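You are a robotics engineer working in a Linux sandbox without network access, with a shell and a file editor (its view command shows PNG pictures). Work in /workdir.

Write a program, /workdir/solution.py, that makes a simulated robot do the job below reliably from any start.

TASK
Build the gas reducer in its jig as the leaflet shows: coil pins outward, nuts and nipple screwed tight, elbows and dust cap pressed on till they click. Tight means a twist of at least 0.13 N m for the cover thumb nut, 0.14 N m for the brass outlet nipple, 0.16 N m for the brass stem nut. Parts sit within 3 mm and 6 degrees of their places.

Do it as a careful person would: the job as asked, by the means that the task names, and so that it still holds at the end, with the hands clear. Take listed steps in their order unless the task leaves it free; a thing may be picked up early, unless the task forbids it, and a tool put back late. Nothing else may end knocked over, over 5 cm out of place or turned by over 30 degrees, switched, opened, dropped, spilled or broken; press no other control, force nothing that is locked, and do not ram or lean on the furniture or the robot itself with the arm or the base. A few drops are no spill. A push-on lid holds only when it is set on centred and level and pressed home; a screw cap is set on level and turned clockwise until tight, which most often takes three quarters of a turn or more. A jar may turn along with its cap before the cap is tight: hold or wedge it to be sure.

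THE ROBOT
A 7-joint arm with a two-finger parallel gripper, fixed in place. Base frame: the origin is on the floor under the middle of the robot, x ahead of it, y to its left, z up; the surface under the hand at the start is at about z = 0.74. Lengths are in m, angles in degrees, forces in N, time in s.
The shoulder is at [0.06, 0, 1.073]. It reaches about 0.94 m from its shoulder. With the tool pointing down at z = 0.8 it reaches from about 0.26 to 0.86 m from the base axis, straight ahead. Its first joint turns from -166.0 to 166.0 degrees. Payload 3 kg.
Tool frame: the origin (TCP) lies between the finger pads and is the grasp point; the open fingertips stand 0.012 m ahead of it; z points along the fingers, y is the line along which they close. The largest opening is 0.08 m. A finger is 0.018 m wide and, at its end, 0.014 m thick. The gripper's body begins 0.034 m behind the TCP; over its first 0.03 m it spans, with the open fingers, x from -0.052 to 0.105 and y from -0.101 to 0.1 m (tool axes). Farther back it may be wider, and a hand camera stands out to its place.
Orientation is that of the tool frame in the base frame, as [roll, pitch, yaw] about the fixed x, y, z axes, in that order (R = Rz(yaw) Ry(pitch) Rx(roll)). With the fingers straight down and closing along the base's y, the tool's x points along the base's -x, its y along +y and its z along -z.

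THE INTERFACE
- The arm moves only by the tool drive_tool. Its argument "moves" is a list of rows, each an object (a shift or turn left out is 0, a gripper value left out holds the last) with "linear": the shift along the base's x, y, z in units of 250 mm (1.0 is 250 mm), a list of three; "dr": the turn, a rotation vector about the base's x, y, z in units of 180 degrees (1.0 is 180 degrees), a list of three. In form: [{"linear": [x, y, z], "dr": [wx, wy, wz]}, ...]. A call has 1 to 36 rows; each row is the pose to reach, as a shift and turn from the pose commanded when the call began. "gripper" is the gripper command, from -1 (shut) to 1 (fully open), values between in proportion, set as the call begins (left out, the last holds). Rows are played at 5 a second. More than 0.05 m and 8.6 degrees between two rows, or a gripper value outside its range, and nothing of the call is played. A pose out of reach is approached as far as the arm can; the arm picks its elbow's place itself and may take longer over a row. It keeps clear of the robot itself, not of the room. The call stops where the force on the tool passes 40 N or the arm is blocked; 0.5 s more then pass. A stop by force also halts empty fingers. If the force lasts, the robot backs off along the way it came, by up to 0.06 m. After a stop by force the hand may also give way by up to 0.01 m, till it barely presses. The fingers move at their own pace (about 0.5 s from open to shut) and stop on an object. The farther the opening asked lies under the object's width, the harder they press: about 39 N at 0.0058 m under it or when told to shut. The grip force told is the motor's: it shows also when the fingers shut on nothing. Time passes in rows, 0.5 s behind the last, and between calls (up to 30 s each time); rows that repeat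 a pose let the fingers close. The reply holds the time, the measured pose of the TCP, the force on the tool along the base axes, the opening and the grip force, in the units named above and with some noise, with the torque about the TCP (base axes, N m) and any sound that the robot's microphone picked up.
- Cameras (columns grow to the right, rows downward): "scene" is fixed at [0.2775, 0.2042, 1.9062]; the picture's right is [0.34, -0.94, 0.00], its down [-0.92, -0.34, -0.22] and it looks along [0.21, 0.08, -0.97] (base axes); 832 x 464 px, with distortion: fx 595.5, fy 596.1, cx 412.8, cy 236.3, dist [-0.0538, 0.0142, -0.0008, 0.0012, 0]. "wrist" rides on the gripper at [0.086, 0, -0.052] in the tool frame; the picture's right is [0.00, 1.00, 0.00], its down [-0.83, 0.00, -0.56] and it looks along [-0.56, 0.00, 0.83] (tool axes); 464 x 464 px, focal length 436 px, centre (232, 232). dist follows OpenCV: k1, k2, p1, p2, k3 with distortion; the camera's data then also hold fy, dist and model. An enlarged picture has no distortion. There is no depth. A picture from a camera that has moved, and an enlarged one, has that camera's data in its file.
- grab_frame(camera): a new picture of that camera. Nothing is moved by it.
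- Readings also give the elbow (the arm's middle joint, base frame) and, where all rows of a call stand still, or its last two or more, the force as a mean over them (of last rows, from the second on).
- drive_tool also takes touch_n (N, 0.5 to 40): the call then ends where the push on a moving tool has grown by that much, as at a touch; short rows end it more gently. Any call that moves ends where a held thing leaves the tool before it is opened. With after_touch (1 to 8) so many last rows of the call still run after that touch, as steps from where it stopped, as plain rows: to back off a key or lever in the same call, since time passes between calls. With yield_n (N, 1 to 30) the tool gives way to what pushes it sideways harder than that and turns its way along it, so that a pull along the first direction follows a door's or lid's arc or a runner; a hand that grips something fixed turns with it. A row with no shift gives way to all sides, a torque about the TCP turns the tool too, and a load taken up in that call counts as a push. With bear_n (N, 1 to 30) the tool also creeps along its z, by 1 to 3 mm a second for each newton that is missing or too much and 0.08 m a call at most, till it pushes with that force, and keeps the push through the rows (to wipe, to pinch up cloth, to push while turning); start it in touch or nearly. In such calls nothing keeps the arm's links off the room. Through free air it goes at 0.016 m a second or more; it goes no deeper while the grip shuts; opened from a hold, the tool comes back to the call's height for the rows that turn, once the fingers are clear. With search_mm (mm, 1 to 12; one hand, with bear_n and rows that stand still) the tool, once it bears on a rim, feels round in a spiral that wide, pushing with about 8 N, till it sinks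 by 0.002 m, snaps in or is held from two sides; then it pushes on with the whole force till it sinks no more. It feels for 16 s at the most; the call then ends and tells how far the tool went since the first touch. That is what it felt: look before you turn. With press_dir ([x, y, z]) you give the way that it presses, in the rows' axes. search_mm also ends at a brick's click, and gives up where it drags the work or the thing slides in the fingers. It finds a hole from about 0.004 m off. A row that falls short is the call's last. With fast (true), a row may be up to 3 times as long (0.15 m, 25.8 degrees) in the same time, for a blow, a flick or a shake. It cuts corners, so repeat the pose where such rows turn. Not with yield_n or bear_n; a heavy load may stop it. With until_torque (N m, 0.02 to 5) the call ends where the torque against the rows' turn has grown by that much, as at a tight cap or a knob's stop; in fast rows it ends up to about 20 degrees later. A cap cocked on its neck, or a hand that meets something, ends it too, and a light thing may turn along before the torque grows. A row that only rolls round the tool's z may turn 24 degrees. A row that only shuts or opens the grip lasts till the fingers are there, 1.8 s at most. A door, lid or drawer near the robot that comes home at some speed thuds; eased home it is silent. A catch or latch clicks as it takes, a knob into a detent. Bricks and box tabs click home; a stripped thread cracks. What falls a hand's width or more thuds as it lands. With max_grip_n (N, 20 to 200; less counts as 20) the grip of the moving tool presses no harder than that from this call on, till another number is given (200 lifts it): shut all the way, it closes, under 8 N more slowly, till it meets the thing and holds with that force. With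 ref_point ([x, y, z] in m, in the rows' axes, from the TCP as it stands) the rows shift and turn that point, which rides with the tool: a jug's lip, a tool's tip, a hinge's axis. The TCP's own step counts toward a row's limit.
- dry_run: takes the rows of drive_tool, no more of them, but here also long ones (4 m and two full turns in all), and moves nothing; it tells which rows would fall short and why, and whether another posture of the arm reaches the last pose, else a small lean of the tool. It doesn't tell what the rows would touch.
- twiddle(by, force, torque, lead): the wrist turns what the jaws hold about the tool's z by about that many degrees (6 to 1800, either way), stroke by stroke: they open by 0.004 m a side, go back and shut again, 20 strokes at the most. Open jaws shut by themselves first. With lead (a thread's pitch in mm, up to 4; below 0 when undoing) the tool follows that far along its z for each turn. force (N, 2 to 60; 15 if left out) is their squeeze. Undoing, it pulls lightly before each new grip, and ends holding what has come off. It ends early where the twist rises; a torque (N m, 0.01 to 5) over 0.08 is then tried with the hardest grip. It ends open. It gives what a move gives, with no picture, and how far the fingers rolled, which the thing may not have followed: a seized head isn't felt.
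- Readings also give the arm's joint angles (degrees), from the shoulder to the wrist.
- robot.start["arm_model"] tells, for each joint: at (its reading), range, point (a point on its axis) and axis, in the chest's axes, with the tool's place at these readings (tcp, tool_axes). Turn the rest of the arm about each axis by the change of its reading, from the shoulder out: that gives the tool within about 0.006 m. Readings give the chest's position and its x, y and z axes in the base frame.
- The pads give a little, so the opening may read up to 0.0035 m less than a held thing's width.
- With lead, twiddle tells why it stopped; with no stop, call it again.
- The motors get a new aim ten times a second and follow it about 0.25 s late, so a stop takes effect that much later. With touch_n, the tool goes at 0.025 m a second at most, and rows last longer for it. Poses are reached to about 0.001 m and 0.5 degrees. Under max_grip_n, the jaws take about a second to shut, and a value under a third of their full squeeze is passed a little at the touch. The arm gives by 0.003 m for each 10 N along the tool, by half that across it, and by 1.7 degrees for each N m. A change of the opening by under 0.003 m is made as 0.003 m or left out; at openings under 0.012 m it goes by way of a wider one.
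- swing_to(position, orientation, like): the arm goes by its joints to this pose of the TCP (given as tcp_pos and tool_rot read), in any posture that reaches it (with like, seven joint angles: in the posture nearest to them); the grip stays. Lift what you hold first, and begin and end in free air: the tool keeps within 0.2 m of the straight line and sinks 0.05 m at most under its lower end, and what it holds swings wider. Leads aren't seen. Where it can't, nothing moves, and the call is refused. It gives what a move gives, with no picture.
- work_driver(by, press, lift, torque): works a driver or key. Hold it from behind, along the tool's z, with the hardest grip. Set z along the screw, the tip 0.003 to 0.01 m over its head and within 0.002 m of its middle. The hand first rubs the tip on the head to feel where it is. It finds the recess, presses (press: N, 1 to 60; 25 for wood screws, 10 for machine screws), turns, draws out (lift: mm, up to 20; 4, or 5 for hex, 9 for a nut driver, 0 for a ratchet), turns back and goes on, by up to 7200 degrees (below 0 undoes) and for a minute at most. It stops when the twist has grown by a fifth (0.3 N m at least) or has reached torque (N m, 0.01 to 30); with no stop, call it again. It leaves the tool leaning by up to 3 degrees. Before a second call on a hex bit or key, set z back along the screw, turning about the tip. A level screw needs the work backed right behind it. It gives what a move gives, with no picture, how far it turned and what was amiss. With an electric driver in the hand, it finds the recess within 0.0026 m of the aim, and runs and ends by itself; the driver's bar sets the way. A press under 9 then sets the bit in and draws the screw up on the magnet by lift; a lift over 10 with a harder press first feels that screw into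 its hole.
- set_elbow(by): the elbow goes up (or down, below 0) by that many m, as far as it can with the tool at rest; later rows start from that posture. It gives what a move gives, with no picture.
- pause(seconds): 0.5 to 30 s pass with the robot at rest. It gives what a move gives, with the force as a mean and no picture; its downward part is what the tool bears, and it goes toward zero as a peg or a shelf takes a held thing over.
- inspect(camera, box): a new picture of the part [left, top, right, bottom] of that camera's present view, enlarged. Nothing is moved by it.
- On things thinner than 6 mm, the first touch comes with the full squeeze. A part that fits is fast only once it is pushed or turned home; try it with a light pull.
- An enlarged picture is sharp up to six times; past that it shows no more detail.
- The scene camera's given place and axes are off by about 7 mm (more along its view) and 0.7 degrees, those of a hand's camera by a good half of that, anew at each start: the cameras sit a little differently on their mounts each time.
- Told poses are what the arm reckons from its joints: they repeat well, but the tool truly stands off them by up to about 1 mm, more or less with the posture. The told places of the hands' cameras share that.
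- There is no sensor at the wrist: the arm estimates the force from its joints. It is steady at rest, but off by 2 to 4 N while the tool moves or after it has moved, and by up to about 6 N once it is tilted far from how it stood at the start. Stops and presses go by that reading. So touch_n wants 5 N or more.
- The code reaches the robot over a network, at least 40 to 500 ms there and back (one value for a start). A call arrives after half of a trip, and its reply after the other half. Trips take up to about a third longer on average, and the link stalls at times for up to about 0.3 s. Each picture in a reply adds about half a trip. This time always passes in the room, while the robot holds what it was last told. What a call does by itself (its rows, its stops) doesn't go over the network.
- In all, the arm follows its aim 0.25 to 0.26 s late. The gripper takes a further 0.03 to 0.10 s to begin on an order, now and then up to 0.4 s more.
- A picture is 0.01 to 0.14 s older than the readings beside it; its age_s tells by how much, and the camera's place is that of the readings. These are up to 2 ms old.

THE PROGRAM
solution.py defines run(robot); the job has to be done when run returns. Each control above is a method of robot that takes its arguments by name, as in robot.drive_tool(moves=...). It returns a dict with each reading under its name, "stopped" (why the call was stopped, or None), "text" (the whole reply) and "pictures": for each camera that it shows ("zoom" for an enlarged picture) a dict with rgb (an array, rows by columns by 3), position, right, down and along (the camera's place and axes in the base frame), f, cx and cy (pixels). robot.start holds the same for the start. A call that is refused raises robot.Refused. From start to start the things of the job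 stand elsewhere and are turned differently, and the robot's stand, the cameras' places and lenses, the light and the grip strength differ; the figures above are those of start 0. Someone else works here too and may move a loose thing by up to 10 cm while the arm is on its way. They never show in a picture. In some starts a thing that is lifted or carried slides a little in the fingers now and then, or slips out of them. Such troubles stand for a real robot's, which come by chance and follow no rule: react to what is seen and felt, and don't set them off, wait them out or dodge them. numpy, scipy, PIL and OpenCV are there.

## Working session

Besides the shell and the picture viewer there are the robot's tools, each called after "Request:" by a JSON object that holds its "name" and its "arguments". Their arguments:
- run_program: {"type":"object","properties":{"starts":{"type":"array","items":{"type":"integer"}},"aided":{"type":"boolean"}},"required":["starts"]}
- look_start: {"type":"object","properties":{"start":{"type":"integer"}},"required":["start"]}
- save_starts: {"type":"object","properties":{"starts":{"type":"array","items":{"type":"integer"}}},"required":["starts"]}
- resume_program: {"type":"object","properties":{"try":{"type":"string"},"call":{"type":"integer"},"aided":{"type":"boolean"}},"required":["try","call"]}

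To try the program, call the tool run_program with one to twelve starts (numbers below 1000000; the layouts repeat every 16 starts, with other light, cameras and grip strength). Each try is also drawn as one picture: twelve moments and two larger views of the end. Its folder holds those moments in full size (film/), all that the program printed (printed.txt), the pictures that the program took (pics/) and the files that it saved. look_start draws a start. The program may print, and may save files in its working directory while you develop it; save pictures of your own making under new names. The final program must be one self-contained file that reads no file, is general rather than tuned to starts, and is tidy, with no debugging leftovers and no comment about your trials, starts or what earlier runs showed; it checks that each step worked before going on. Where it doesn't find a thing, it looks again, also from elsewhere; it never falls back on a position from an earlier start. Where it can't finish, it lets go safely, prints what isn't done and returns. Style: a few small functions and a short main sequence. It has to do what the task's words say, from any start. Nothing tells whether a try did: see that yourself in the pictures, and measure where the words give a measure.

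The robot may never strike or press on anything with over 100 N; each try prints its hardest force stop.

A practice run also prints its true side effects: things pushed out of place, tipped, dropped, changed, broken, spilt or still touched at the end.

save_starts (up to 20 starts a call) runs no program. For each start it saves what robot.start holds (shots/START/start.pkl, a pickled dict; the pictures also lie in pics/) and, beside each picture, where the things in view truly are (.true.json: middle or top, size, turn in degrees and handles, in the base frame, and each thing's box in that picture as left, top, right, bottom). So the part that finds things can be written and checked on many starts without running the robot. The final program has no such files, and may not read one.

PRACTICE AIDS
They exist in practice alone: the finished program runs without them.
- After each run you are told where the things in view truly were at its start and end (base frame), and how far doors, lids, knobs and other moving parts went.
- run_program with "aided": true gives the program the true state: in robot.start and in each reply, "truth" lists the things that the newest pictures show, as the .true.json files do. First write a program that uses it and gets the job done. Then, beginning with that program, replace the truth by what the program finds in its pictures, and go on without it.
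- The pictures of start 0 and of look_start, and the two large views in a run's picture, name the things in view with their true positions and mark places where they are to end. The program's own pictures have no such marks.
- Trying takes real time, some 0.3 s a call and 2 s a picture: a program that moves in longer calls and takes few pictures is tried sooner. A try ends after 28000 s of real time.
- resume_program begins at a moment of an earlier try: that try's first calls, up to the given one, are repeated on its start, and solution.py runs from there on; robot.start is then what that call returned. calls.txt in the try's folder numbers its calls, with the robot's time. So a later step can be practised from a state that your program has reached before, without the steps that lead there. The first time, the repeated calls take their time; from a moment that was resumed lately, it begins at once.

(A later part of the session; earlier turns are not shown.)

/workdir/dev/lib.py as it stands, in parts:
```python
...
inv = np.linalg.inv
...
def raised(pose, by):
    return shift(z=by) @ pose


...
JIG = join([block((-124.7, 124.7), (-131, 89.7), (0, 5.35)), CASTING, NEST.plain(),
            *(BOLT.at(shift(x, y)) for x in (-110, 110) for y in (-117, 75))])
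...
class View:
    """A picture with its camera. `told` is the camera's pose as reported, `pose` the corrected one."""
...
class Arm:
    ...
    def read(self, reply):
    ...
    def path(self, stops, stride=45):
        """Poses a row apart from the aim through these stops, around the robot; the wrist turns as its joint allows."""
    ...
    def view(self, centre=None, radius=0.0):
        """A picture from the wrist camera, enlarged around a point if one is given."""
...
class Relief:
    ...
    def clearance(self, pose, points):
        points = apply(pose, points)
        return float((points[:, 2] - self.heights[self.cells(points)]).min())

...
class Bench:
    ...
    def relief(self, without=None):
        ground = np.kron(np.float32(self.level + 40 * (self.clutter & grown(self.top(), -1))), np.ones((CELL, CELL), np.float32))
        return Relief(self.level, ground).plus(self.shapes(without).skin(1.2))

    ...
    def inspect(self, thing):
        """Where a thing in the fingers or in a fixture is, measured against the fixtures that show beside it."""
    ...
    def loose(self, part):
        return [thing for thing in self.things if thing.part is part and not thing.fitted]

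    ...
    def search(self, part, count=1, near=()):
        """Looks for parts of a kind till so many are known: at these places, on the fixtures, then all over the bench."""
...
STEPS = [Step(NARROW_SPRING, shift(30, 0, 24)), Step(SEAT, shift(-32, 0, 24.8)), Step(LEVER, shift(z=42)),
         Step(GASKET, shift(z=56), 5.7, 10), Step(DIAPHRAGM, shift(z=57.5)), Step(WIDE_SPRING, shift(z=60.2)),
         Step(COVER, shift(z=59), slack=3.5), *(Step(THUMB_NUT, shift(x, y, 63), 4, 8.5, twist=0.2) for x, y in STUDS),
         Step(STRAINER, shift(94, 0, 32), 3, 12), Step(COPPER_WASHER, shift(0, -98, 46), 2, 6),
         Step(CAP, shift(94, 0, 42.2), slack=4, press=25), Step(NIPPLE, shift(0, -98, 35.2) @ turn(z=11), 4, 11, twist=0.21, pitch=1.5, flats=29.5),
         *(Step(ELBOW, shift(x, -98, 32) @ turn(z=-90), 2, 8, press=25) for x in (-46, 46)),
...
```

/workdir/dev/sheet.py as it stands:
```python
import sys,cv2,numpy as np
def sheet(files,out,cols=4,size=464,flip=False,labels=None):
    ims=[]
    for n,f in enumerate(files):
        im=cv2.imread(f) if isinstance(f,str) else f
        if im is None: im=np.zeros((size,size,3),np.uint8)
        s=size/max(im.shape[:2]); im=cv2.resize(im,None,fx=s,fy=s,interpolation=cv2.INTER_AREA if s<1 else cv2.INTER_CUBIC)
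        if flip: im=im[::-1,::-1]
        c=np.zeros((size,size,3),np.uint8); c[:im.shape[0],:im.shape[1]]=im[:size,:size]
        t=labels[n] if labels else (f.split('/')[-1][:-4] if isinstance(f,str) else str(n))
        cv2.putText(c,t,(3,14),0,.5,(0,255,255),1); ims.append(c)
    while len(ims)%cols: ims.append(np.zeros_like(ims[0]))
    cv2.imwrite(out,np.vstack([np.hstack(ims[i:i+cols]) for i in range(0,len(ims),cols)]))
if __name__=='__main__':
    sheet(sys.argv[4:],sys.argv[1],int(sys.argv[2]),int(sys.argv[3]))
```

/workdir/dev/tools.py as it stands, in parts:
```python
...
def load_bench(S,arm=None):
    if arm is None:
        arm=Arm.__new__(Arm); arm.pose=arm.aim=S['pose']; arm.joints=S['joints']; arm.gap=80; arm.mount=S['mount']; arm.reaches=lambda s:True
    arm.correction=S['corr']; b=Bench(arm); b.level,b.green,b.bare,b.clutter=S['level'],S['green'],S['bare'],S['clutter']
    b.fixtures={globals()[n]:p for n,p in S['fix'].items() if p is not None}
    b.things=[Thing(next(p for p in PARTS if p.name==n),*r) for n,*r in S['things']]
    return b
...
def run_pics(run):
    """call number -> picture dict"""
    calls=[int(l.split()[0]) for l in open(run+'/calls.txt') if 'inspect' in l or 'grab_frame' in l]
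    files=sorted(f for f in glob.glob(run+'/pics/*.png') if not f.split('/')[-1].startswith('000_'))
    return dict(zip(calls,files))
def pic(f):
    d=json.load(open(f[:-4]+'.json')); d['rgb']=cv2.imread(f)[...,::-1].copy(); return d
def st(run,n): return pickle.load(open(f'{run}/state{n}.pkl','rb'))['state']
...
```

View /tmp/s.png

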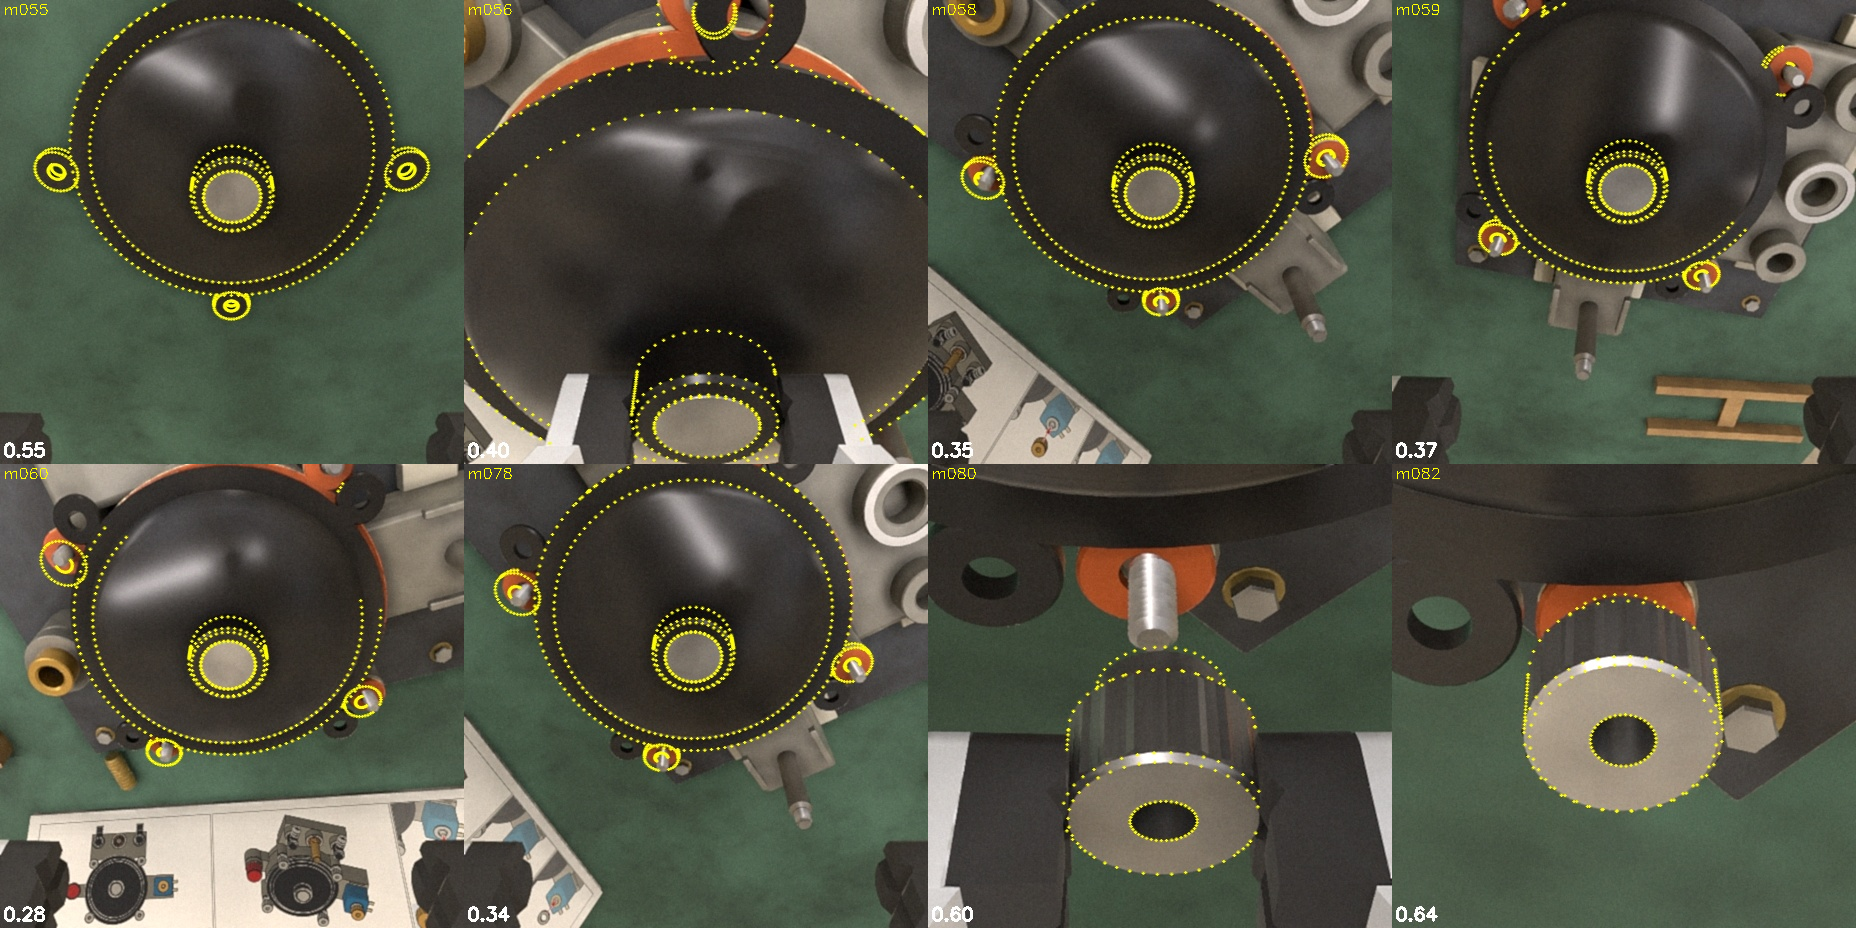

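```bash
cd /workdir; sed -n 1,12p runs/025_start80/calls.txt | cut -c1-120; awk '{print $2}' runs/025_start80/calls.txt | sort | uniq -c | sort -rn | head; grep -c . runs/025_start80/calls.txt
```

```text
1 0.1 s grab_frame
2 0.3 s grab_frame
3 3.6 s drive_tool
4 3.7 s grab_frame
5 6.2 s drive_tool
6 6.3 s grab_frame
7 8.8 s drive_tool
8 9.0 s grab_frame
9 11.3 s drive_tool
10 11.4 s grab_frame
11 14.1 s drive_tool
12 14.2 s grab_frame
      2 1685.5
      2 1078.8
      1 99.2
      1 970.1
      1 909.7
      1 908.2
      1 905.6
      1 905.5
      1 901.3
      1 900.1
797
```

```bash
cd /workdir; cat > dev/lugset.py <<'E'
import sys,time; sys.path.insert(0,'/workdir/dev')
from tools import *
import lib
from multiprocessing import Pool
def cases(runs):
    for r in runs:
        try: L=open(r+'/log.txt').read().split('\n')
        except: continue
        P=run_pics(r); plans=[(i,l) for i,l in enumerate(L) if l.startswith('== plan')]
        for (i,l),(j,l2) in zip(plans,plans[1:]):
            m=re.match(r'== plan (gasket|diaphragm|cover) True .*# (\d+)',l)
            if not m: continue
            n,n2=int(m.group(2)),int(re.search(r'# (\d+)',l2).group(1))
            Z=[(c,f) for c,f in P.items() if n<c<=n2 and 'zoom' in f]
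            ev=[]
            for x in L[i+1:j]:
                if x.startswith(('Trying','DROP')): break
                if ' look d' in x or ' hand d' in x or ' check d' in x: ev.append(x.split()[1])
            for kind,(c,f) in zip(ev,Z):
                if kind!='look': yield r,m.group(1),n,kind,c,f
def prep(c):
    r,name,n,kind,call,f=c; S=st(r,n); b=load_bench(S); step=next(s for s in STEPS if s.part.name==name); part=step.part
    th=max(b.loose(part),key=lambda t:t.match); v=View(pic(f),S['corr']); b.arm.pose=v.told@inv(S['mount']); b.arm.view=lambda c,rad:v
    target=b.fixtures[JIG]@step.place
    if kind=='hand':
        target=raised(target,step.stop); body=np.vstack([part.points*(k,k,1) for k in (1,.6,.1)])
        th.pose=raised(target,8-b.relief(th).clearance(target,body)); th.held=inv(b.arm.pose)@th.pose; b.arm.gap=part.pinches[0][0]
    else: th.pose=target
    return b,th,v
def one_(c):
    b,th,v=prep(c); got=[]; _r=lib.refit
    def refit(view,thing,others): t=_r(view,thing,others); got.append((view.picture,view.correction,t.pose,t.match)); return t
    lib.refit=refit; b.inspect(th); lib.refit=_r
    return c,th.pose,got[0][1:]
if __name__=='__main__':
    L=list(cases(sorted(glob.glob('runs/021*'))+sorted(glob.glob('runs/025*')))); print(len(L))
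    with Pool(2) as p: R=p.map(one_,L,1)
    pickle.dump(R,open('/tmp/lugset.pkl','wb'))
E
time timeout 570 python3 dev/lugset.py
```

```text
133
real	7m4.606s
user	13m52.739s
sys	0m3.910s
```

```bash
cd /workdir; sed -n 45,260p runs/025_start82/log.txt | cut -c1-200 | grep -v '^    #.*touch_n\|^    #.*gripper.: -1.0}' | head -130
```

```text
== plan lever True t 265.7 # 115 at [545.  30. 745.] tilt 0 tool [122.  -0.   0.] -> [425. 423. 781.] [135.   0.   0.] w 11.2 e 1.6 cpu 0.2
   m31 look d [-0.  1.  0.] match 0.57
   m32 d [ 0.01 -0.    0.  ] [0. 0. 0.] match 0.57
   m33 d [-0.    0.02  0.  ] [ 0.    0.   -0.01] match 0.53
DROP lever at [554.  42. 848.] in jig [ 361. -179.  107.]
Trying again, since injected slip.
    #127 set_e {'by': 0.2} t 286.9 [553.4  42.1 871.1] F [0.5, 1.2, 0.1] gap 79.9 0.0 j [  47   18  -37  133  -11   42 -101] out of reach, approached as far as the arm can: row 1
 rec m34 [577.  70.] 42 ('lever', 0.48, 'tilt', 147) 4.5
   m35 d [ 0. -0.  0.] [ 0.   -0.    0.02] match 0.51
== plan lever False t 302.6 # 133 at [576.  68. 745.] tilt 147 NO WAY
== rough [148.   3.  -0.] w 14 e 3.5 cpu 6
   m36 look d [-0.3  0.5 -0. ] match 0.47
   m37 d [-0.    0.   -0.01] [-0. -0. -0.] match 0.48
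   m38 d [ 0.09  0.21 -0.01] [-0.   -0.    0.55] match 0.33
   m39 d [ 0.29  0.5  -0.  ] [-0.   -0.    0.04] match 0.41
   m40 d [ 0.08  0.2  -0.  ] [-0.   -0.    0.57] match 0.27
 rec m41 [712. -67.] 42 ('lever', 0.55, 'tilt', 147) 3.0
== plan lever False t 336.2 # 147 at [711. -67. 745.] tilt 147 tool [60. 36.  0.] -> [712. -72. 779.] [ 73. -52.  -0.] w 13.3 e 12.3 cpu 8.3
   m42 look d [ 0.3  0.7 -0. ] match 0.45
   m43 d [ 0.16 -0.03 -0.  ] [ 0.   -0.   -0.06] match 0.45
   m44 d [ 0.17 -0.04 -0.  ] [ 0.   -0.   -0.06] match 0.36
   m45 d [-0.  0. -0.] [ 0. -0. -0.] match 0.45
   m46 d [ 0.39 -0.25 -0.  ] [0.   0.   0.63] match 0.22
   m47 hand d [13.3  1.   1.4] [4.1 3.1 5. ] drift [0. 0. 0.] matches [0.   0.15 0.23 0.26]
  lowered True off [ 0.2  0.  -1.1] z 38.8
    #159 set_e {'by': 0.2} t 369.6 [711.  -70.3 835.2] F [0.8, -1.6, 0.9] gap 20.1 0.1 j [ -18   44   -1   95   63   68 -138] out of reach, approached as far as the arm can: row 1
== plan lever False t 369.6 # 160 at [710. -66. 779.] tilt 90 tool [105.  44.  -0.] -> [699. 180. 759.] [114. -46.  -0.] w 11.2 e 11.9 cpu 0.6
    #161 set_e {'by': 0.2} t 371.5 [711.  -70.3 835.2] F [0.8, -1.5, 0.9] gap 20.1 0.0 j [ -18   44   -1   95   63   68 -138] out of reach, approached as far as the arm can: row 1
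   m48 look d [ 3.3  0.9 -0. ] match 0.22
   m49 d [-0.6   0.35 -0.  ] [ -0.    -0.   -11.74] match 0.39
   m50 d [-0.45 -0.11 -0.  ] [ 0.   -0.   -2.99] match 0.26
   m51 d [-1.53  0.47 -0.  ] [-0.   -0.   -9.32] match 0.41
   m52 d [-0.79  0.34  0.  ] [-0.   -0.   -5.58] match 0.3
== plan lever False t 376.6 # 163 at [714. -65. 779.] tilt 90 NO WAY
== rough [-23.   2.  -0.] w 11 e 0.6 cpu 8
   m53 look d [ 0.1 -0.2 -0. ] match 0.49
   m54 d [-0. -0. -0.] [-0.    0.    0.02] match 0.48
   m55 d [-0.06  0.02 -0.  ] [-0.    0.   -0.28] match 0.46
   m56 d [ 0.02 -0.01 -0.  ] [-0.  -0.  -0.4] match 0.51
   m57 d [ 0.23  0.59 -0.  ] [-0.   -0.   -0.64] match 0.45
    #171 set_e {'by': 0.2} t 400.4 [715.  -67.4 820.4] F [-0.8, 2.0, 1.3] gap 7.1 23.8 j [ 13  42 -21  99  21  45   7] out of reach, approached as far as the arm can: row 1
 rec m58 [ 31. 629.] 23 ('lever', 0.39, 'tilt', 90) 4.2
== plan lever False t 419.5 # 180 at [ 33. 615. 779.] tilt 90 tool [28. 50. -0.] -> [699. 180. 759.] [ 99. -40.  -0.] w 11.2 e 11.8 cpu 0.6
   m59 look d [-0.1  0.7 -0. ] match 0.47
   m60 d [-0.01 -0.01 -0.  ] [-0.    0.    0.15] match 0.54
   m61 d [-0. -0. -0.] [-0.    0.    0.09] match 0.47
   m62 d [-0.03  0.06 -0.  ] [-0.   0.  -0.4] match 0.42
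   m63 d [-0.    0.03 -0.  ] [-0.    0.   -0.53] match 0.37
== plan lever False t 431.0 # 183 at [ 29. 614. 779.] tilt 90 NO WAY
== rough [112.  -0.   0.] w 9 e 0.5 cpu 7
   m64 look d [-0.3  0.1 -0. ] match 0.61
   m65 d [-0. -0. -0.] [ 0.   -0.    0.02] match 0.61
   m66 d [ 0.04 -0.11 -0.  ] [ 0.   -0.   -0.31] match 0.56
   m67 d [-0.02  0.01 -0.  ] [ 0.   -0.   -0.08] match 0.59
   m68 d [ 0.05 -0.14 -0.  ] [ 0.   -0.   -0.41] match 0.55
 rec m69 [728. -68.] 23 ('lever', 0.49, 'tilt', 90) 2.9
== plan lever False t 470.7 # 198 at [714. -67. 779.] tilt 90 NO WAY
== rough [81.  1.  1.] w 10 e 0.6 cpu 7
   m70 look d [-0.5  0.9 -0. ] match 0.58
   m71 d [-0.02 -0.01 -0.  ] [ 0.   -0.    0.16] match 0.61
   m72 d [-0.04 -0.11 -0.  ] [ 0.   -0.   -0.15] match 0.58
   m73 d [ 0.  0. -0.] [ 0.   -0.    0.01] match 0.58
   m74 d [-0.02 -0.12 -0.  ] [ 0.   -0.   -0.32] match 0.54
== plan lever False t 486.0 # 201 at [710. -66. 779.] tilt 90 NO WAY
== rough [95. -1. -0.] w 9 e 0.5 cpu 6
   m75 look d [ 0.  0. -0.] match 0.58
   m76 d [ 0.01  0.01 -0.  ] [0.   0.   0.16] match 0.58
   m77 d [-0.  0. -0.] [0.   0.   0.01] match 0.58
   m78 d [ 0.02 -0.12 -0.  ] [0.   0.   0.37] match 0.57
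   m79 d [ 0.04 -0.13 -0.  ] [0.   0.   0.77] match 0.53
 rec m80 [ 31. 628.] 23 ('lever', 0.42, 'tilt', 90) 3.0
== plan lever False t 518.9 # 216 at [ 30. 613. 779.] tilt 90 tool [-152.   44.    0.] -> [636. 158. 759.] [129. -46.  -0.] w 11.2 e 13.1 cpu 0.5
   m81 look d [-0.3  0.8 -0. ] match 0.52
   m82 d [-0.01  0.   -0.  ] [-0.   -0.    0.01] match 0.53
   m83 d [ 0.02  0.01 -0.  ] [-0.   -0.    0.06] match 0.57
   m84 d [-0.08  0.01 -0.  ] [-0.   -0.    0.16] match 0.38
   m85 d [-0.63 -0.1  -0.  ] [-0.   -0.    2.31] match 0.43
== plan lever False t 530.1 # 219 at [ 30. 613. 779.] tilt 90 NO WAY
== rough [118.   2.   0.] w 8 e 0.5 cpu 6
    #221 set_e {'by': 0.2} t 539.0 [-22.2 585.  843.5] F [1.7, 0.7, 0.9] gap 79.6 0.0 j [ 99  29   8 118 -71  50 -46] out of reach, approached as far as the arm can: row 1
   m86 look d [-0.1 -0.2 -0. ] match 0.69
   m87 d [-0.  0. -0.] [0.   0.   0.03] match 0.68
   m88 d [ 0.08 -0.12 -0.  ] [0.   0.   0.03] match 0.62
   m89 d [ 0.    0.04 -0.  ] [ 0.    0.   -0.18] match 0.68
   m90 d [ 0.07 -0.09 -0.  ] [ 0.    0.   -0.11] match 0.62
 rec m91 [ 28. 630.] 23 ('lever', 0.36, 'tilt', 90) 3.5
== plan lever False t 563.5 # 234 at [ 29. 614. 779.] tilt 90 NO WAY
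== rough [63. -0. -0.] w 12 e 0.5 cpu 6
   m92 look d [-0.1  0.6  0. ] match 0.57
   m93 d [-0. -0.  0.] [-0.   -0.    0.02] match 0.57
   m94 d [ 0.06  0.18 -0.  ] [ 0.   -0.    0.46] match 0.63
   m95 d [-0.02 -0.1   0.  ] [-0.   -0.    0.19] match 0.5
   m96 d [ 0.06  0.08 -0.  ] [ 0.   -0.    0.28] match 0.51
 rec m97 [725. -66.] 24 ('lever', 0.46, 'tilt', 90) 2.4
== plan lever False t 602.1 # 248 at [710. -67. 779.] tilt 90 NO WAY
== rough [-9.  2.  0.] w 9 e 0.5 cpu 6
   m98 look d [ 0.1  0.6 -0. ] match 0.49
   m99 d [ 0.04 -0.12 -0.  ] [-0.   -0.   -0.85] match 0.42
   m100 d [ 0.    0.01 -0.  ] [-0.   -0.    0.04] match 0.49
   m101 d [-0.03 -0.21 -0.  ] [ 0.   -0.   -3.07] match 0.4
   m102 d [-0.08  0.01 -0.  ] [-0.   -0.   -0.26] match 0.41
    #255 drive {} t 621.8 [710.5 -36.9 890.3] F [-0.6, 3.0, -1.2] gap 0.0 18.9 j [ 12  31 -17 104  12  47  -5] stopped in row 4: the held thing left the tool; the commanded pose is now the measured on
 rec m103 [ 691. -110.] 42 ('lever', 0.51, 'tilt', 147) 2.7
== plan lever False t 626.8 # 261 at [ 692. -109.  745.] tilt 147 tool [97. 44. -0.] -> [708. -72. 779.] [107. -48.   0.] w 13.3 e 15.4 cpu 4.3
   m104 look d [-0.4  0.6 -0. ] match 0.42
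   m105 d [-0.   -0.   -0.01] [0.   0.   0.01] match 0.42
   m106 d [-0.03 -0.   -0.  ] [0.   0.   0.05] match 0.36
   m107 d [-0.42 -0.12 -0.  ] [ 0.   -0.    0.27] match 0.35
   m108 d [ 0.13 -0.04 -0.  ] [0.   0.   0.26] match 0.28
   m109 hand d [-0.7  0.1  4.9] [-0.9 -4.6 -1. ] drift [ 0. -0.  0.] matches [0.   0.47 0.54 0.55]
  lowered True off [ 0.4  0.1 -0.3] z 39.6
FAILED lever the lever cannot be fitted
== plan gasket True t 657.7 # 275 at [198. 539. 752.] tilt 0 tool [125.   0.   0.] -> [425. 423. 801.] [135.   0.   0.] w 11.2 e 0.1 cpu 0.2
   m110 look d [-0.2  0.6 -0. ] match 0.73
    #282 drive {} t 673.7 [301.1 558.4 870.9] F [1.3, 1.0, 0.3] gap 0.0 19.3 j [ 50  27  17 114 -12  40 -52] stopped in row 6: the held thing left the tool; the commanded pose is now the measured one
Trying again, since the part slipped out of the fingers.
 rec m111 [209. 535.] 95 ('gasket', 0.31, 'tilt', 0) 4.9
 rec m112 [260. 587.] 19 None 1.3
   m113 d [ 0.09 -0.06 -0.01] [ 0. -0.  0.] match 0.5
== plan gasket True t 689.6 # 291 at [222. 553. 752.] tilt 0 tool [129.   0.   0.] -> [425. 423. 801.] [135.   0.   0.] w 11.2 e 0.1 cpu 0.2
   m114 look d [ 1.1 -1.7 -0. ] match 0.23
Trying again, since the fingers missed the gasket.
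 rec m115 [209. 536.] 94 ('gasket', 0.34, 'tilt', 0) 4.9
 rec m116 [262. 580.] 25 None 1.6
   m117 d [ 0.02 -0.11  0.  ] [ 0.   -0.    0.01] match 0.5
== plan gasket True t 717.4 # 305 at [222. 553. 752.] tilt 0 tool [129.  -0.  -0.] -> [425. 423. 801.] [135.   0.   0.] w 11.2 e 0.0 cpu 0.2
   m118 look d [ 0.9 -1.8 -0. ] match 0.23
Trying again, since the fingers missed the gasket.
 rec m119 [208. 537.] 94 ('gasket', 0.34, 'tilt', 0) 5.1
 rec m120 [262. 580.] 25 None 1.6
```

```bash
cd /workdir && ls && ls dev && wc -l src/*.py && ls /tmp/lugset.pkl
```

```text
dev
pics
runs
shots
solution.py
src
start0
base0.py
brief.py
build.sh
cfg.py
checktest.py
coilset.py
coiltest.py
dbg1.py
drops.py
exp18.py
exp19.py
exp20.py
exp20a.py
exp21.py
exp22.py
exp23.py
exp24.py
exp25.py
fit2.py
fit3.py
fitjig.py
fitjig2.py
fitparts.py
flipplan.py
hand.py
hooks.py
jig.pkl
leaf.py
lib.py
lugset.py
meas.py
names.py
old_work.py
plan.py
rec.py
recreg.py
rests.py
rough.py
sheet.py
sub.py
sw.py
t1.py
t1a.py
t1b.py
t2.py
t3.py
t4.py
tools.py
tri.py
truth.py
tumbs.py
tumbtest.py
var.py
var2.py
var3.py
   82 src/a_geometry.py
  173 src/b_solids.py
  144 src/c_parts.py
  201 src/d_fitting.py
  142 src/e_arm.py
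  128 src/f_bench.py
  466 src/g_seeing.py
  372 src/h_work.py
 1708 total
/tmp/lugset.pkl
```

```bash
cd /workdir && cat src/a_geometry.py src/b_solids.py src/c_parts.py
```

```text
"""Builds the gas reducer in its jig, step by step as its leaflet shows.

Lengths are in mm and angles in degrees; a pose is a 4x4 matrix. Every part has a small solid model that is
fitted to the wrist camera's pictures: on the bench, in the fingers and in its final place.
"""
import contextlib
import functools
import heapq
import itertools
from dataclasses import dataclass, field

import cv2
import numpy as np
from scipy.spatial.transform import Rotation


class Trouble(Exception):
    """A step did not work out."""


# ---------------------------------------------------------------- poses

inv = np.linalg.inv
norm = np.linalg.norm
NOTHING = np.empty((0, 3))
UP = np.array([0.0, 0.0, 1.0])
DICE = np.random.default_rng(0)


def shift(x=0.0, y=0.0, z=0.0):
    pose = np.eye(4)
    pose[:3, 3] = x, y, z
    return pose


def turn(x=0.0, y=0.0, z=0.0):
    """The pose of a rotation vector."""
    pose = np.eye(4)
    pose[:3, :3] = cv2.Rodrigues(np.radians([x, y, z]))[0]
    return pose


def nudge(six):
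    return shift(*six[:3]) @ turn(*six[3:6])


def raised(pose, by):
    return shift(z=by) @ pose


def turn_of(pose):
    return Rotation.from_matrix(pose[:3, :3]).as_rotvec(degrees=True)


def apply(pose, points):
    return np.asarray(points) @ pose[:3, :3].T + pose[:3, 3]


def unit(v):
    return v / (norm(v, axis=-1, keepdims=True) + 1e-12)


def heading(v):
    return np.degrees(np.arctan2(v[1], v[0]))


def angle(a, b):
    return np.degrees(np.arccos(np.clip(unit(a) @ unit(b), -1, 1)))


def wrap(a, period=360):
    return (a + period / 2) % period - period / 2


def downward(yaw, pitch=0.0, roll=0.0):
    """A tool that points down; the camera looks the way of `yaw`, and a positive pitch raises it."""
    return turn(z=yaw) @ turn(y=pitch) @ turn(x=roll) @ turn(y=180)


def leaning(tool):
    """The yaw, pitch and roll of a tool pose, as `downward` takes them."""
    return Rotation.from_matrix((tool @ turn(y=180))[:3, :3]).as_euler('ZYX', degrees=True)


# ---------------------------------------------------------------- solids

def steps_between(a, b, step):
    return np.linspace(a, b, int(norm(np.subtract(b, a)) / step) + 2)


def along_line(a, b, gap=1.0):
    """Points on a straight edge, with their tangents."""
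    count = int(np.clip(norm(b - a) / gap + 0.37, 1, 24))
    points = a + np.outer((np.arange(count) + 0.5) / count, b - a)
    return points, np.tile(unit(b - a), (count, 1))


def ring(radius, height, count):
    a = np.arange(count) * 2 * np.pi / count
    return np.stack([radius * np.cos(a), radius * np.sin(a), np.full(count, float(height))], 1)


class Lathe:
    """A turned solid: its outer and inner profile as (radius, height) from the bottom up."""

    def __init__(self, outer, inner=()):
        self.outer, self.inner = np.array(outer, float), np.array(inner, float).reshape(-1, 2)
        radius = self.outer[:, 0].max()
        self.low, self.high = np.array([-radius, -radius, outer[0][1]]), np.array([radius, radius, outer[-1][1]])

    def contains(self, p, margin):
        r, h = np.hypot(p[:, 0], p[:, 1]), p[:, 2]
        within = r < np.interp(h, self.outer[:, 1], self.outer[:, 0]) + margin
        if len(self.inner):
            within &= r > np.interp(h, self.inner[:, 1], self.inner[:, 0], left=-99, right=-99) - margin
        return within

    def edges(self, eye):
        for r, h in np.vstack([self.outer, self.inner]):
            points = ring(r, h, 120 if r > 25 else 40)
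            yield points, unit(np.cross([0, 0, 1], points))
        for (r0, h0), (r1, h1) in zip(self.outer, self.outer[1:]):
            if h1 - h0 > 1.5:
                cosine = (r0 + (eye[2] - h0) * (r1 - r0) / (h1 - h0)) / (norm(eye[:2]) + 1e-9)
                for side in (-1, 1) if abs(cosine) < 1 else ():
                    a = np.radians(heading(eye)) + side * np.arccos(cosine)
                    way = np.array([np.cos(a), np.sin(a)])
                    yield along_line(np.append(r0 * way, h0), np.append(r1 * way, h1), 0.6)

    @functools.cache
    def skin(self, step):
        back = self.inner[::-1] if len(self.inner) else self.outer[[-1, 0]] * (0, 1)
        profile = np.vstack([self.outer, back, self.outer[:1]])
        return np.vstack([ring(r, h, int(6.3 * r / step) + 1)
                          for a, b in zip(profile, profile[1:]) for r, h in steps_between(a, b, step)])


class Spring(Lathe):
    """A helix of round wire with flat ends."""

    def __init__(self, radius, height, turns, wire, flat=0.5):
        super().__init__([(radius + wire, 0), (radius + wire, height)])
        a = np.radians(np.arange(0, 360 * turns, 4))
        rise = np.interp(a / (2 * np.pi), [flat, turns - flat], [wire, height - wire])
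        self.path = np.stack([radius * np.cos(a), radius * np.sin(a), rise], 1)
        self.wire = wire

    def contains(self, p, margin):
        return np.zeros(len(p), bool)

    def edges(self, eye):
        path = self.path[::3]
        tangents = unit(np.gradient(path, axis=0))
        across = unit(np.cross(tangents, eye - path)) * self.wire
        return [(path + across, tangents), (path - across, tangents)]

    def skin(self, step):
        return np.vstack([self.path + side * self.wire * way for way in np.eye(3) for side in (-1, 1)])


class Block:
    """A box, given by its spans along x, y and z; its edges may be rounded."""

    def __init__(self, spans, rounding):
        self.low, self.high = np.array(spans, float).T
        self.rounding, self.core = rounding, (self.low + rounding, self.high - rounding)
        self.corners = np.array(list(itertools.product(*zip(*self.core))))

    def contains(self, p, margin):
        return norm(p - np.clip(p, *self.core), axis=1) <= max(self.rounding + margin, 0)

    def symmetries(self):
        """The turns about its middle that leave it about the same."""
        size, middle = self.high - self.low, shift(*(self.low + self.high) / 2)
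        turns = [turn(*way) for way in Rotation.create_group('O').as_rotvec(degrees=True)]
        return [middle @ way @ inv(middle) for way in turns if np.allclose(abs(apply(way, size)), size, rtol=0.15)]

    def edges(self, eye):
        for i, k in itertools.product(range(8), (1, 2, 4)):
            if not i & k:
                points, tangents = along_line(self.corners[i], self.corners[i + k])
                for side in {-self.rounding, self.rounding}:
                    yield points + side * unit(np.cross(tangents, eye - points)), tangents

    @functools.cache
    def skin(self, step):
        spans = [steps_between(a, b, step) for a, b in zip(self.low, self.high)]
        faces = [np.meshgrid(*(span[[0, -1]] if i == k else span for i, span in enumerate(spans))) for k in range(3)]
        return np.vstack([np.reshape(face, (3, -1)).T for face in faces])


class Shape:
    """Solids at their poses. Those that are not `drawn` hide things and take up room, but give no edges."""

    def __init__(self, solids=()):
        self.solids = list(solids)

    def __add__(self, other):
        return Shape(self.solids + other.solids)

    def at(self, pose):
        return Shape((solid, pose @ own, drawn) for solid, own, drawn in self.solids)

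    def around(self, point, reach):
        """Only the solids that come within reach of a point."""
        def distance(solid, own):
            p = apply(inv(own), point)
            return norm(p - np.clip(p, solid.low, solid.high))

        return Shape(entry for entry in self.solids if distance(*entry[:2]) < reach)

    def plain(self):
        return Shape((solid, own, False) for solid, own, _ in self.solids)

    def contains(self, points, margin):
        hit = np.zeros(len(points), bool)
        for solid, own, _ in self.solids:
            p = (points - own[:3, 3]) @ own[:3, :3]
            near = np.flatnonzero(((p > solid.low - margin) & (p < solid.high + margin)).all(1))
            hit[near] |= solid.contains(p[near], margin)
        return hit

    def edges(self, eye):
        """Points and tangents of all edges and outlines, for an eye at that place."""
        points, tangents = [NOTHING], [NOTHING]
        for solid, own, drawn in self.solids:
            for p, t in solid.edges(apply(inv(own), eye)) if drawn else ():
                points.append(apply(own, p))
                tangents.append(t @ own[:3, :3].T)
        return np.vstack(points), np.vstack(tangents)

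    def hides(self, points, eye):
        steps = np.geomspace(0.5, min(130, 0.8 * norm(points - eye, axis=1).min()), 40)
        rays = points[:, None] + steps[:, None] * unit(eye - points)[:, None]
        return self.contains(rays.reshape(-1, 3), -0.12).reshape(len(points), -1).any(1)

    def skin(self, step):
        """Points all over the surface, that far apart."""
        return np.vstack([NOTHING] + [apply(own, solid.skin(step)) for solid, own, _ in self.solids])


def one(solid):
    return Shape([(solid, np.eye(4), True)])


def lathe(outer, inner=(), x=0, y=0):
    return one(Lathe(outer, inner)).at(shift(x, y))


def block(*spans, rounding=0):
    return one(Block(spans, rounding))


def join(shapes):
    return sum(shapes, Shape())


# ---------------------------------------------------------------- the parts, the jig and the hand

def barrel(radius, low, high, chamfer=0.0, foot=0.0):
    """The profile of a cylinder with chamfers at its top and its foot; a bore's chamfer is negative."""
    profile = [(radius - foot, low), (radius, low + foot), (radius, high - abs(chamfer)), (radius - chamfer, high)]
    return list(dict.fromkeys(profile))


def lugs(thickness):
    return join(lathe(barrel(9, 0, thickness), barrel(3.4, 0, thickness), x, y) for x, y in STUDS)


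def pinch(width, x=0.0, y=0.0, z=0.0, line=(0, 1, 0)):
    """A way to hold a part: its width there, the point between the pads, and the line along which they close."""
    return width, np.array([x, y, z]), unit(np.array(line, float))


@dataclass(eq=False)
class Part:
    """A kind of part. Its frame stands on the middle of its foot, as it sits in the finished reducer.

    It serves the same after a turn by `period` about its z. `lying` are the other ways in which it comes to rest,
    and `holes` the places in the rack that hold it upright. A `boxy` part shows much the same outline on other faces.
    """
    name: str
    shape: Shape
    colour: tuple
    pinches: list
    period: int = 1
    lying: list = field(default_factory=list)
    holes: list = field(default_factory=list)
    boxy: bool = False

    def __post_init__(self):
        self.points = self.shape.skin(1.2)
        low, high = self.points.min(0), self.points.max(0)
        self.middle, self.height = (low + high) / 2, high[2]
        self.radius = norm(self.points - self.middle, axis=1).max()
        body = self.shape.solids[0][0]
        self.twins = body.symmetries() if self.boxy else []
        self.spins = range(20, 360, 20) if isinstance(body, Spring) else {60: (15, 30, 45), 360: (180,)}.get(self.period, ())
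        turned = [way @ shift(*-self.middle) for way in [np.eye(4)] + self.lying]
        self.rests = [raised(way, -apply(way, self.points)[:, 2].min()) for way in turned]

    def variants(self, pose):
        return [pose @ turn(z=a) for a in range(0, 360, max(self.period, 15))]

    def lookalikes(self, pose):
        """Turns about its own z that a coarse look does not tell from this pose."""
        return [pose @ turn(z=a) for a in self.spins]

    def like(self, pose, other):
        """The variant of a pose that is turned most like the other one."""
        return pose @ turn(z=self.period * round(heading((inv(pose) @ other)[:3, 0]) / self.period))


# Tints of the parts against that of the bench top.
BRASS, GREY, BLUE, CREAM = (0.4, -0.38), (0.25, 0.11), (-0.23, 0.38), (0.27, -0.03)
ORANGE, RED, COPPER, WOOD = (0.87, -0.35), (1.0, 0.12), (0.7, -0.25), (0.44, -0.17)
STUDS = [(-53.03, 53.03), (53.03, -53.03), (53.03, 53.03), (-53.03, -53.03)]
ON_SIDE, ON_HEAD, ENDWISE = turn(y=90), turn(y=180), (0, 0, 1)
DIAGONALS = [(1, 1, 0), (1, 1.7, 0), (1.7, 1, 0)]
BARB = lathe(barrel(7.3, 8, 36.2, 1), barrel(6, 15, 36.2)) + join(lathe(barrel(8.2, h, h + 0.05)) for h in (21, 27, 33))
HEXAGON = join(block((-9.5, 9.5), (-5.48, 5.48), (12.6, 20.5)).at(turn(z=a)) for a in (0, 60, 120))

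NARROW_SPRING = Part('narrow spring', one(Spring(5.95, 17.8, 5, 0.8, 0.57)), GREY, [pinch(13.5, z=13)], lying=[ON_SIDE])
WIDE_SPRING = Part('wide spring', one(Spring(8.55, 20, 4, 0.85, 0.55)), GREY, [pinch(18.8, z=14)], lying=[ON_SIDE])
SEAT = Part('valve seat', lathe(barrel(5, 0, 8.2, 0, 0.8) + barrel(8, 8.2, 17.3, 0.8, 0.8), barrel(2.35, 17.2, 17.3)),
            BRASS, [pinch(16, z=13.5), pinch(16, z=9.5)], lying=[turn(y=69), ON_SIDE, ON_HEAD])
LEVER = Part('lever', block((-39.9, 39.9), (-5.87, 5.87), (0, 8)) + lathe(barrel(2.55, 8, 12, 0.5))
             + lathe(barrel(1.35, -13.2, 13.2)).at(shift(-10, 0, 4) @ turn(x=90)),
             BRASS, [pinch(11.2, 12, 0, 4.5)] + [pinch(13.3, 20, 0, 4, (0, 11.2, side)) for side in (-7.1, 7.1)], 360,
             [turn(y=2.1) @ turn(x=147.5), turn(y=2.1) @ turn(x=-147.5), turn(y=-90)], boxy=True)
GASKET = Part('gasket', lathe(barrel(68, 0, 1.5), barrel(56.85, 0, 1.5)) + lugs(1.5), CREAM, [pinch(11.2, 0, 62.4, 5)], 90)
GASKET.rests.append(shift(z=12))
DIAPHRAGM = Part('diaphragm', lathe(barrel(68, 0, 1.5) + barrel(35.8, 1.5, 2.7) + barrel(6.5, 2.7, 15.3, 1)) + lugs(1.5),
                 ORANGE, [pinch(13, z=10, line=line) for line in DIAGONALS], 90)
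COVER = Part('cover', lathe(barrel(68, 0, 4) + [(60, 4)]) + lathe([(60, 4), (42, 12), (16, 15.6)]).plain()
             + lathe(barrel(16, 15.6, 27.8, 1.2) + barrel(11.1, 27.8, 28.2)) + lugs(4),
             GREY, [pinch(32, z=27, line=line) for line in DIAGONALS], 90)
THUMB_NUT = Part('thumb nut', lathe(barrel(7.2, 0, 5) + barrel(10, 5, 16, 0.6, 0.6), barrel(3.3, 0, 16)),
                 GREY, [pinch(20, z=19), pinch(20, z=11), pinch(20, z=7)], lying=[ON_SIDE, ON_HEAD])
STRAINER = Part('strainer', lathe(barrel(6, 0, 30, 1.1, 1.1)), BRASS, [pinch(12, z=25), pinch(30, z=15, line=ENDWISE)],
                lying=[ON_SIDE], holes=[shift(80, -28, 12)])
COPPER_WASHER = Part('copper washer', lathe(barrel(12.5, 0, 1.8, 0.4, 0.4), barrel(8.54, 0, 1.8)), COPPER, [pinch(25, z=0.9)])
STEEL_WASHER = Part('steel washer', lathe(barrel(12, 0, 1.8, 0.4, 0.4), barrel(6.33, 0, 1.8)), GREY, [pinch(24, z=0.9)])
CAP = Part('dust cap', lathe(barrel(14.5, 0, 21, 0.7), barrel(11.2, 0, 21)) + lathe(barrel(14.5, 21, 23.5, 0.7, 0.7)),
           RED, [pinch(29, z=16)], lying=[ON_SIDE, ON_HEAD])
NIPPLE = Part('nipple', HEXAGON + lathe(barrel(6, 1, 55)).plain()
              + lathe(barrel(7.75, 0, 12.6, 0, 0.7) + barrel(7.9, 20.5, 54) + [(8.6, 56.4), (7.5, 62)], barrel(6.6, 0, 62)),
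              BRASS, [pinch(15.8, z=42), pinch(62, z=31, line=ENDWISE)], 60, [turn(y=92.3)], [shift(-70, 28, 8)])
ELBOW = Part('elbow', lathe(barrel(6.9, 0, 5, 0, 1.2) + barrel(6.9, 6.9, 14) + barrel(10.85, 14, 42, 2, 2)) + BARB.at(shift(z=31) @ ON_SIDE),
             GREY, [pinch(21.7, z=34), pinch(47, 12.7, 0, 31, (1, 0, 0)), pinch(42, z=21, line=ENDWISE)], 360,
             [turn(y=5.8) @ turn(x=90), turn(y=5.8) @ turn(x=-90)], [shift(55, 28, 8), shift(-5, 28, 8)])
COIL = Part('coil', block((-20, 20), (-18, 18), (0, 38.9), rounding=3.8) + lathe(barrel(11.5, 38.9, 39), barrel(6.1, 38.9, 39))
            + lathe(barrel(6.1, -0.1, 0)) + join(block((-31, -20), span, (28, 28.8)) for span in ((-11, -5), (5, 11))), BLUE,
            [pinch(36, z=30), pinch(40, z=34, line=(1, 0, 0)), pinch(36, z=18), pinch(40, z=14, line=(1, 0, 0))], 360,
            [ON_SIDE, turn(x=90), turn(x=-90), ON_HEAD, turn(y=-66.5)], boxy=True)
STEM_NUT = Part('stem nut', lathe(barrel(8.2, 0, 5) + barrel(12, 5, 16, 0.6, 0.6), barrel(4.3, 0, 16)),
                BRASS, [pinch(24, z=11), pinch(24, z=7)], lying=[ON_SIDE, ON_HEAD])
PARTS = [NARROW_SPRING, WIDE_SPRING, SEAT, LEVER, GASKET, DIAPHRAGM, COVER, THUMB_NUT, STRAINER, COPPER_WASHER,
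         STEEL_WASHER, CAP, NIPPLE, ELBOW, COIL, STEM_NUT]

CASTING = join([
    lathe(barrel(68, 6, 56, 0.6), barrel(57.9, 24, 56)), lathe(barrel(58, 6, 24)).plain(),
    lathe(barrel(4.4, 24, 34, 1.2), x=30), lathe(barrel(10, 24, 33, 0.6), barrel(5.2, 24, 33, -0.8), x=-32),
    lathe(barrel(17, 6, 42.1, 0.6) + barrel(10.93, 42.1, 54, 0.55), barrel(6.3, 42, 54, -1), x=94),
    lathe(barrel(16.6, 31, 47.5, 0.3), barrel(8.3, 31, 46, -0.8) + barrel(13, 46, 47.5), y=-98),
    lathe(barrel(5.8, 46, 83.2, 1.9) + barrel(4, 83.2, 94.8, 1), x=-102),
    *(lathe(barrel(13.95, 31, 46, 0.57), barrel(7.3, 31, 46, -1), x, -98) for x in (-46, 46)),
    *(lathe(barrel(8.85, 10, 56, 0.5) + barrel(3, 56, 70.4, 1), (), x, y) for x, y in STUDS),
    *(block(x, y, z) for y in ((-11.8, -6.8), (6.8, 11.8)) for x, z in
      [((-15.9, -4.1), (24, 43.9)), ((-15.9, -13.3), (43.9, 52.85)), ((-6.7, -4.1), (43.9, 52.85))]),
    (block((-61, 61), (-113, -63), (6, 31)) + block((-124, -60), (-22, 22), (6, 46)) + block((60, 80), (-12, 12), (6, 31))).plain()])
BOLT = lathe(barrel(6.4, 6, 6.75)) + lathe(barrel(4.8, 6, 11)).plain()
NEST = block((-75, 75), (-112, -88), (6, 17)) + block((-30, 30), (-127, -116), (6, 17)) + block((-116, -91), (-35, 35), (6, 17))
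JIG = join([block((-124.7, 124.7), (-131, 89.7), (0, 5.35)), CASTING, NEST.plain(),
            *(BOLT.at(shift(x, y)) for x in (-110, 110) for y in (-117, 75))])

PEGS = {COPPER_WASHER: shift(-80, -28, 29), STEEL_WASHER: shift(-27, -28, 29)}
RACK = join([block((-110, 110), (-55, 55), (0, 20)),
             lathe(barrel(10, 20, 29) + barrel(8, 29, 33.3, 0.7), (), -80, -28),
             lathe(barrel(8, 20, 29) + barrel(5.8, 29, 33.3, 0.7), (), -27, -28),
             *(lathe(barrel(r, 19.9, 20), (), x, y) for r, x, y in
               [(5.35, 27, -28), (6.35, 80, -28), (8.35, -70, 28), (7.35, -5, 28), (7.35, 55, 28)])])
RACK_FLATS = [shift(x, y, 20) for x, y in ((-38, 36), (25, 36), (54, -36), (92, 20))]
GASKET_REST = join(block((-72, 72), span, (0, 12)) for span in ((-35, -25), (25, 35))) + block((-8, 8), (-25, 25), (0, 5))
LEAFLET = block((-213, 213), (0, 310), (-1, 0)).at(turn(x=60))

PALM = join([block((-18, 18), (-101, 101), (-70, -34)), block((-27, 27), (-101, 101), (-110, -70)),
             block((-52, 80), (-14, 14), (-85, -62)), block((-52, -18), (-14, 14), (-62, -46)),
             block((-11, 11), (-15, 15), (-12, 12)).at(shift(92, 0, -66) @ turn(y=-34)), lathe(barrel(50, -270, -110))])
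FINGER = block((-9, 9), (0, 14), (-10, 12.7)) + block((-11, 11), (0, 24), (-35, -10))


def fingers(gap):
    return FINGER.at(shift(y=gap / 2)) + FINGER.at(turn(z=180) @ shift(y=gap / 2))


@functools.cache
def hand_points(*gaps):
    return np.vstack([PALM.skin(6)] + [fingers(gap).skin(3) for gap in gaps])
```

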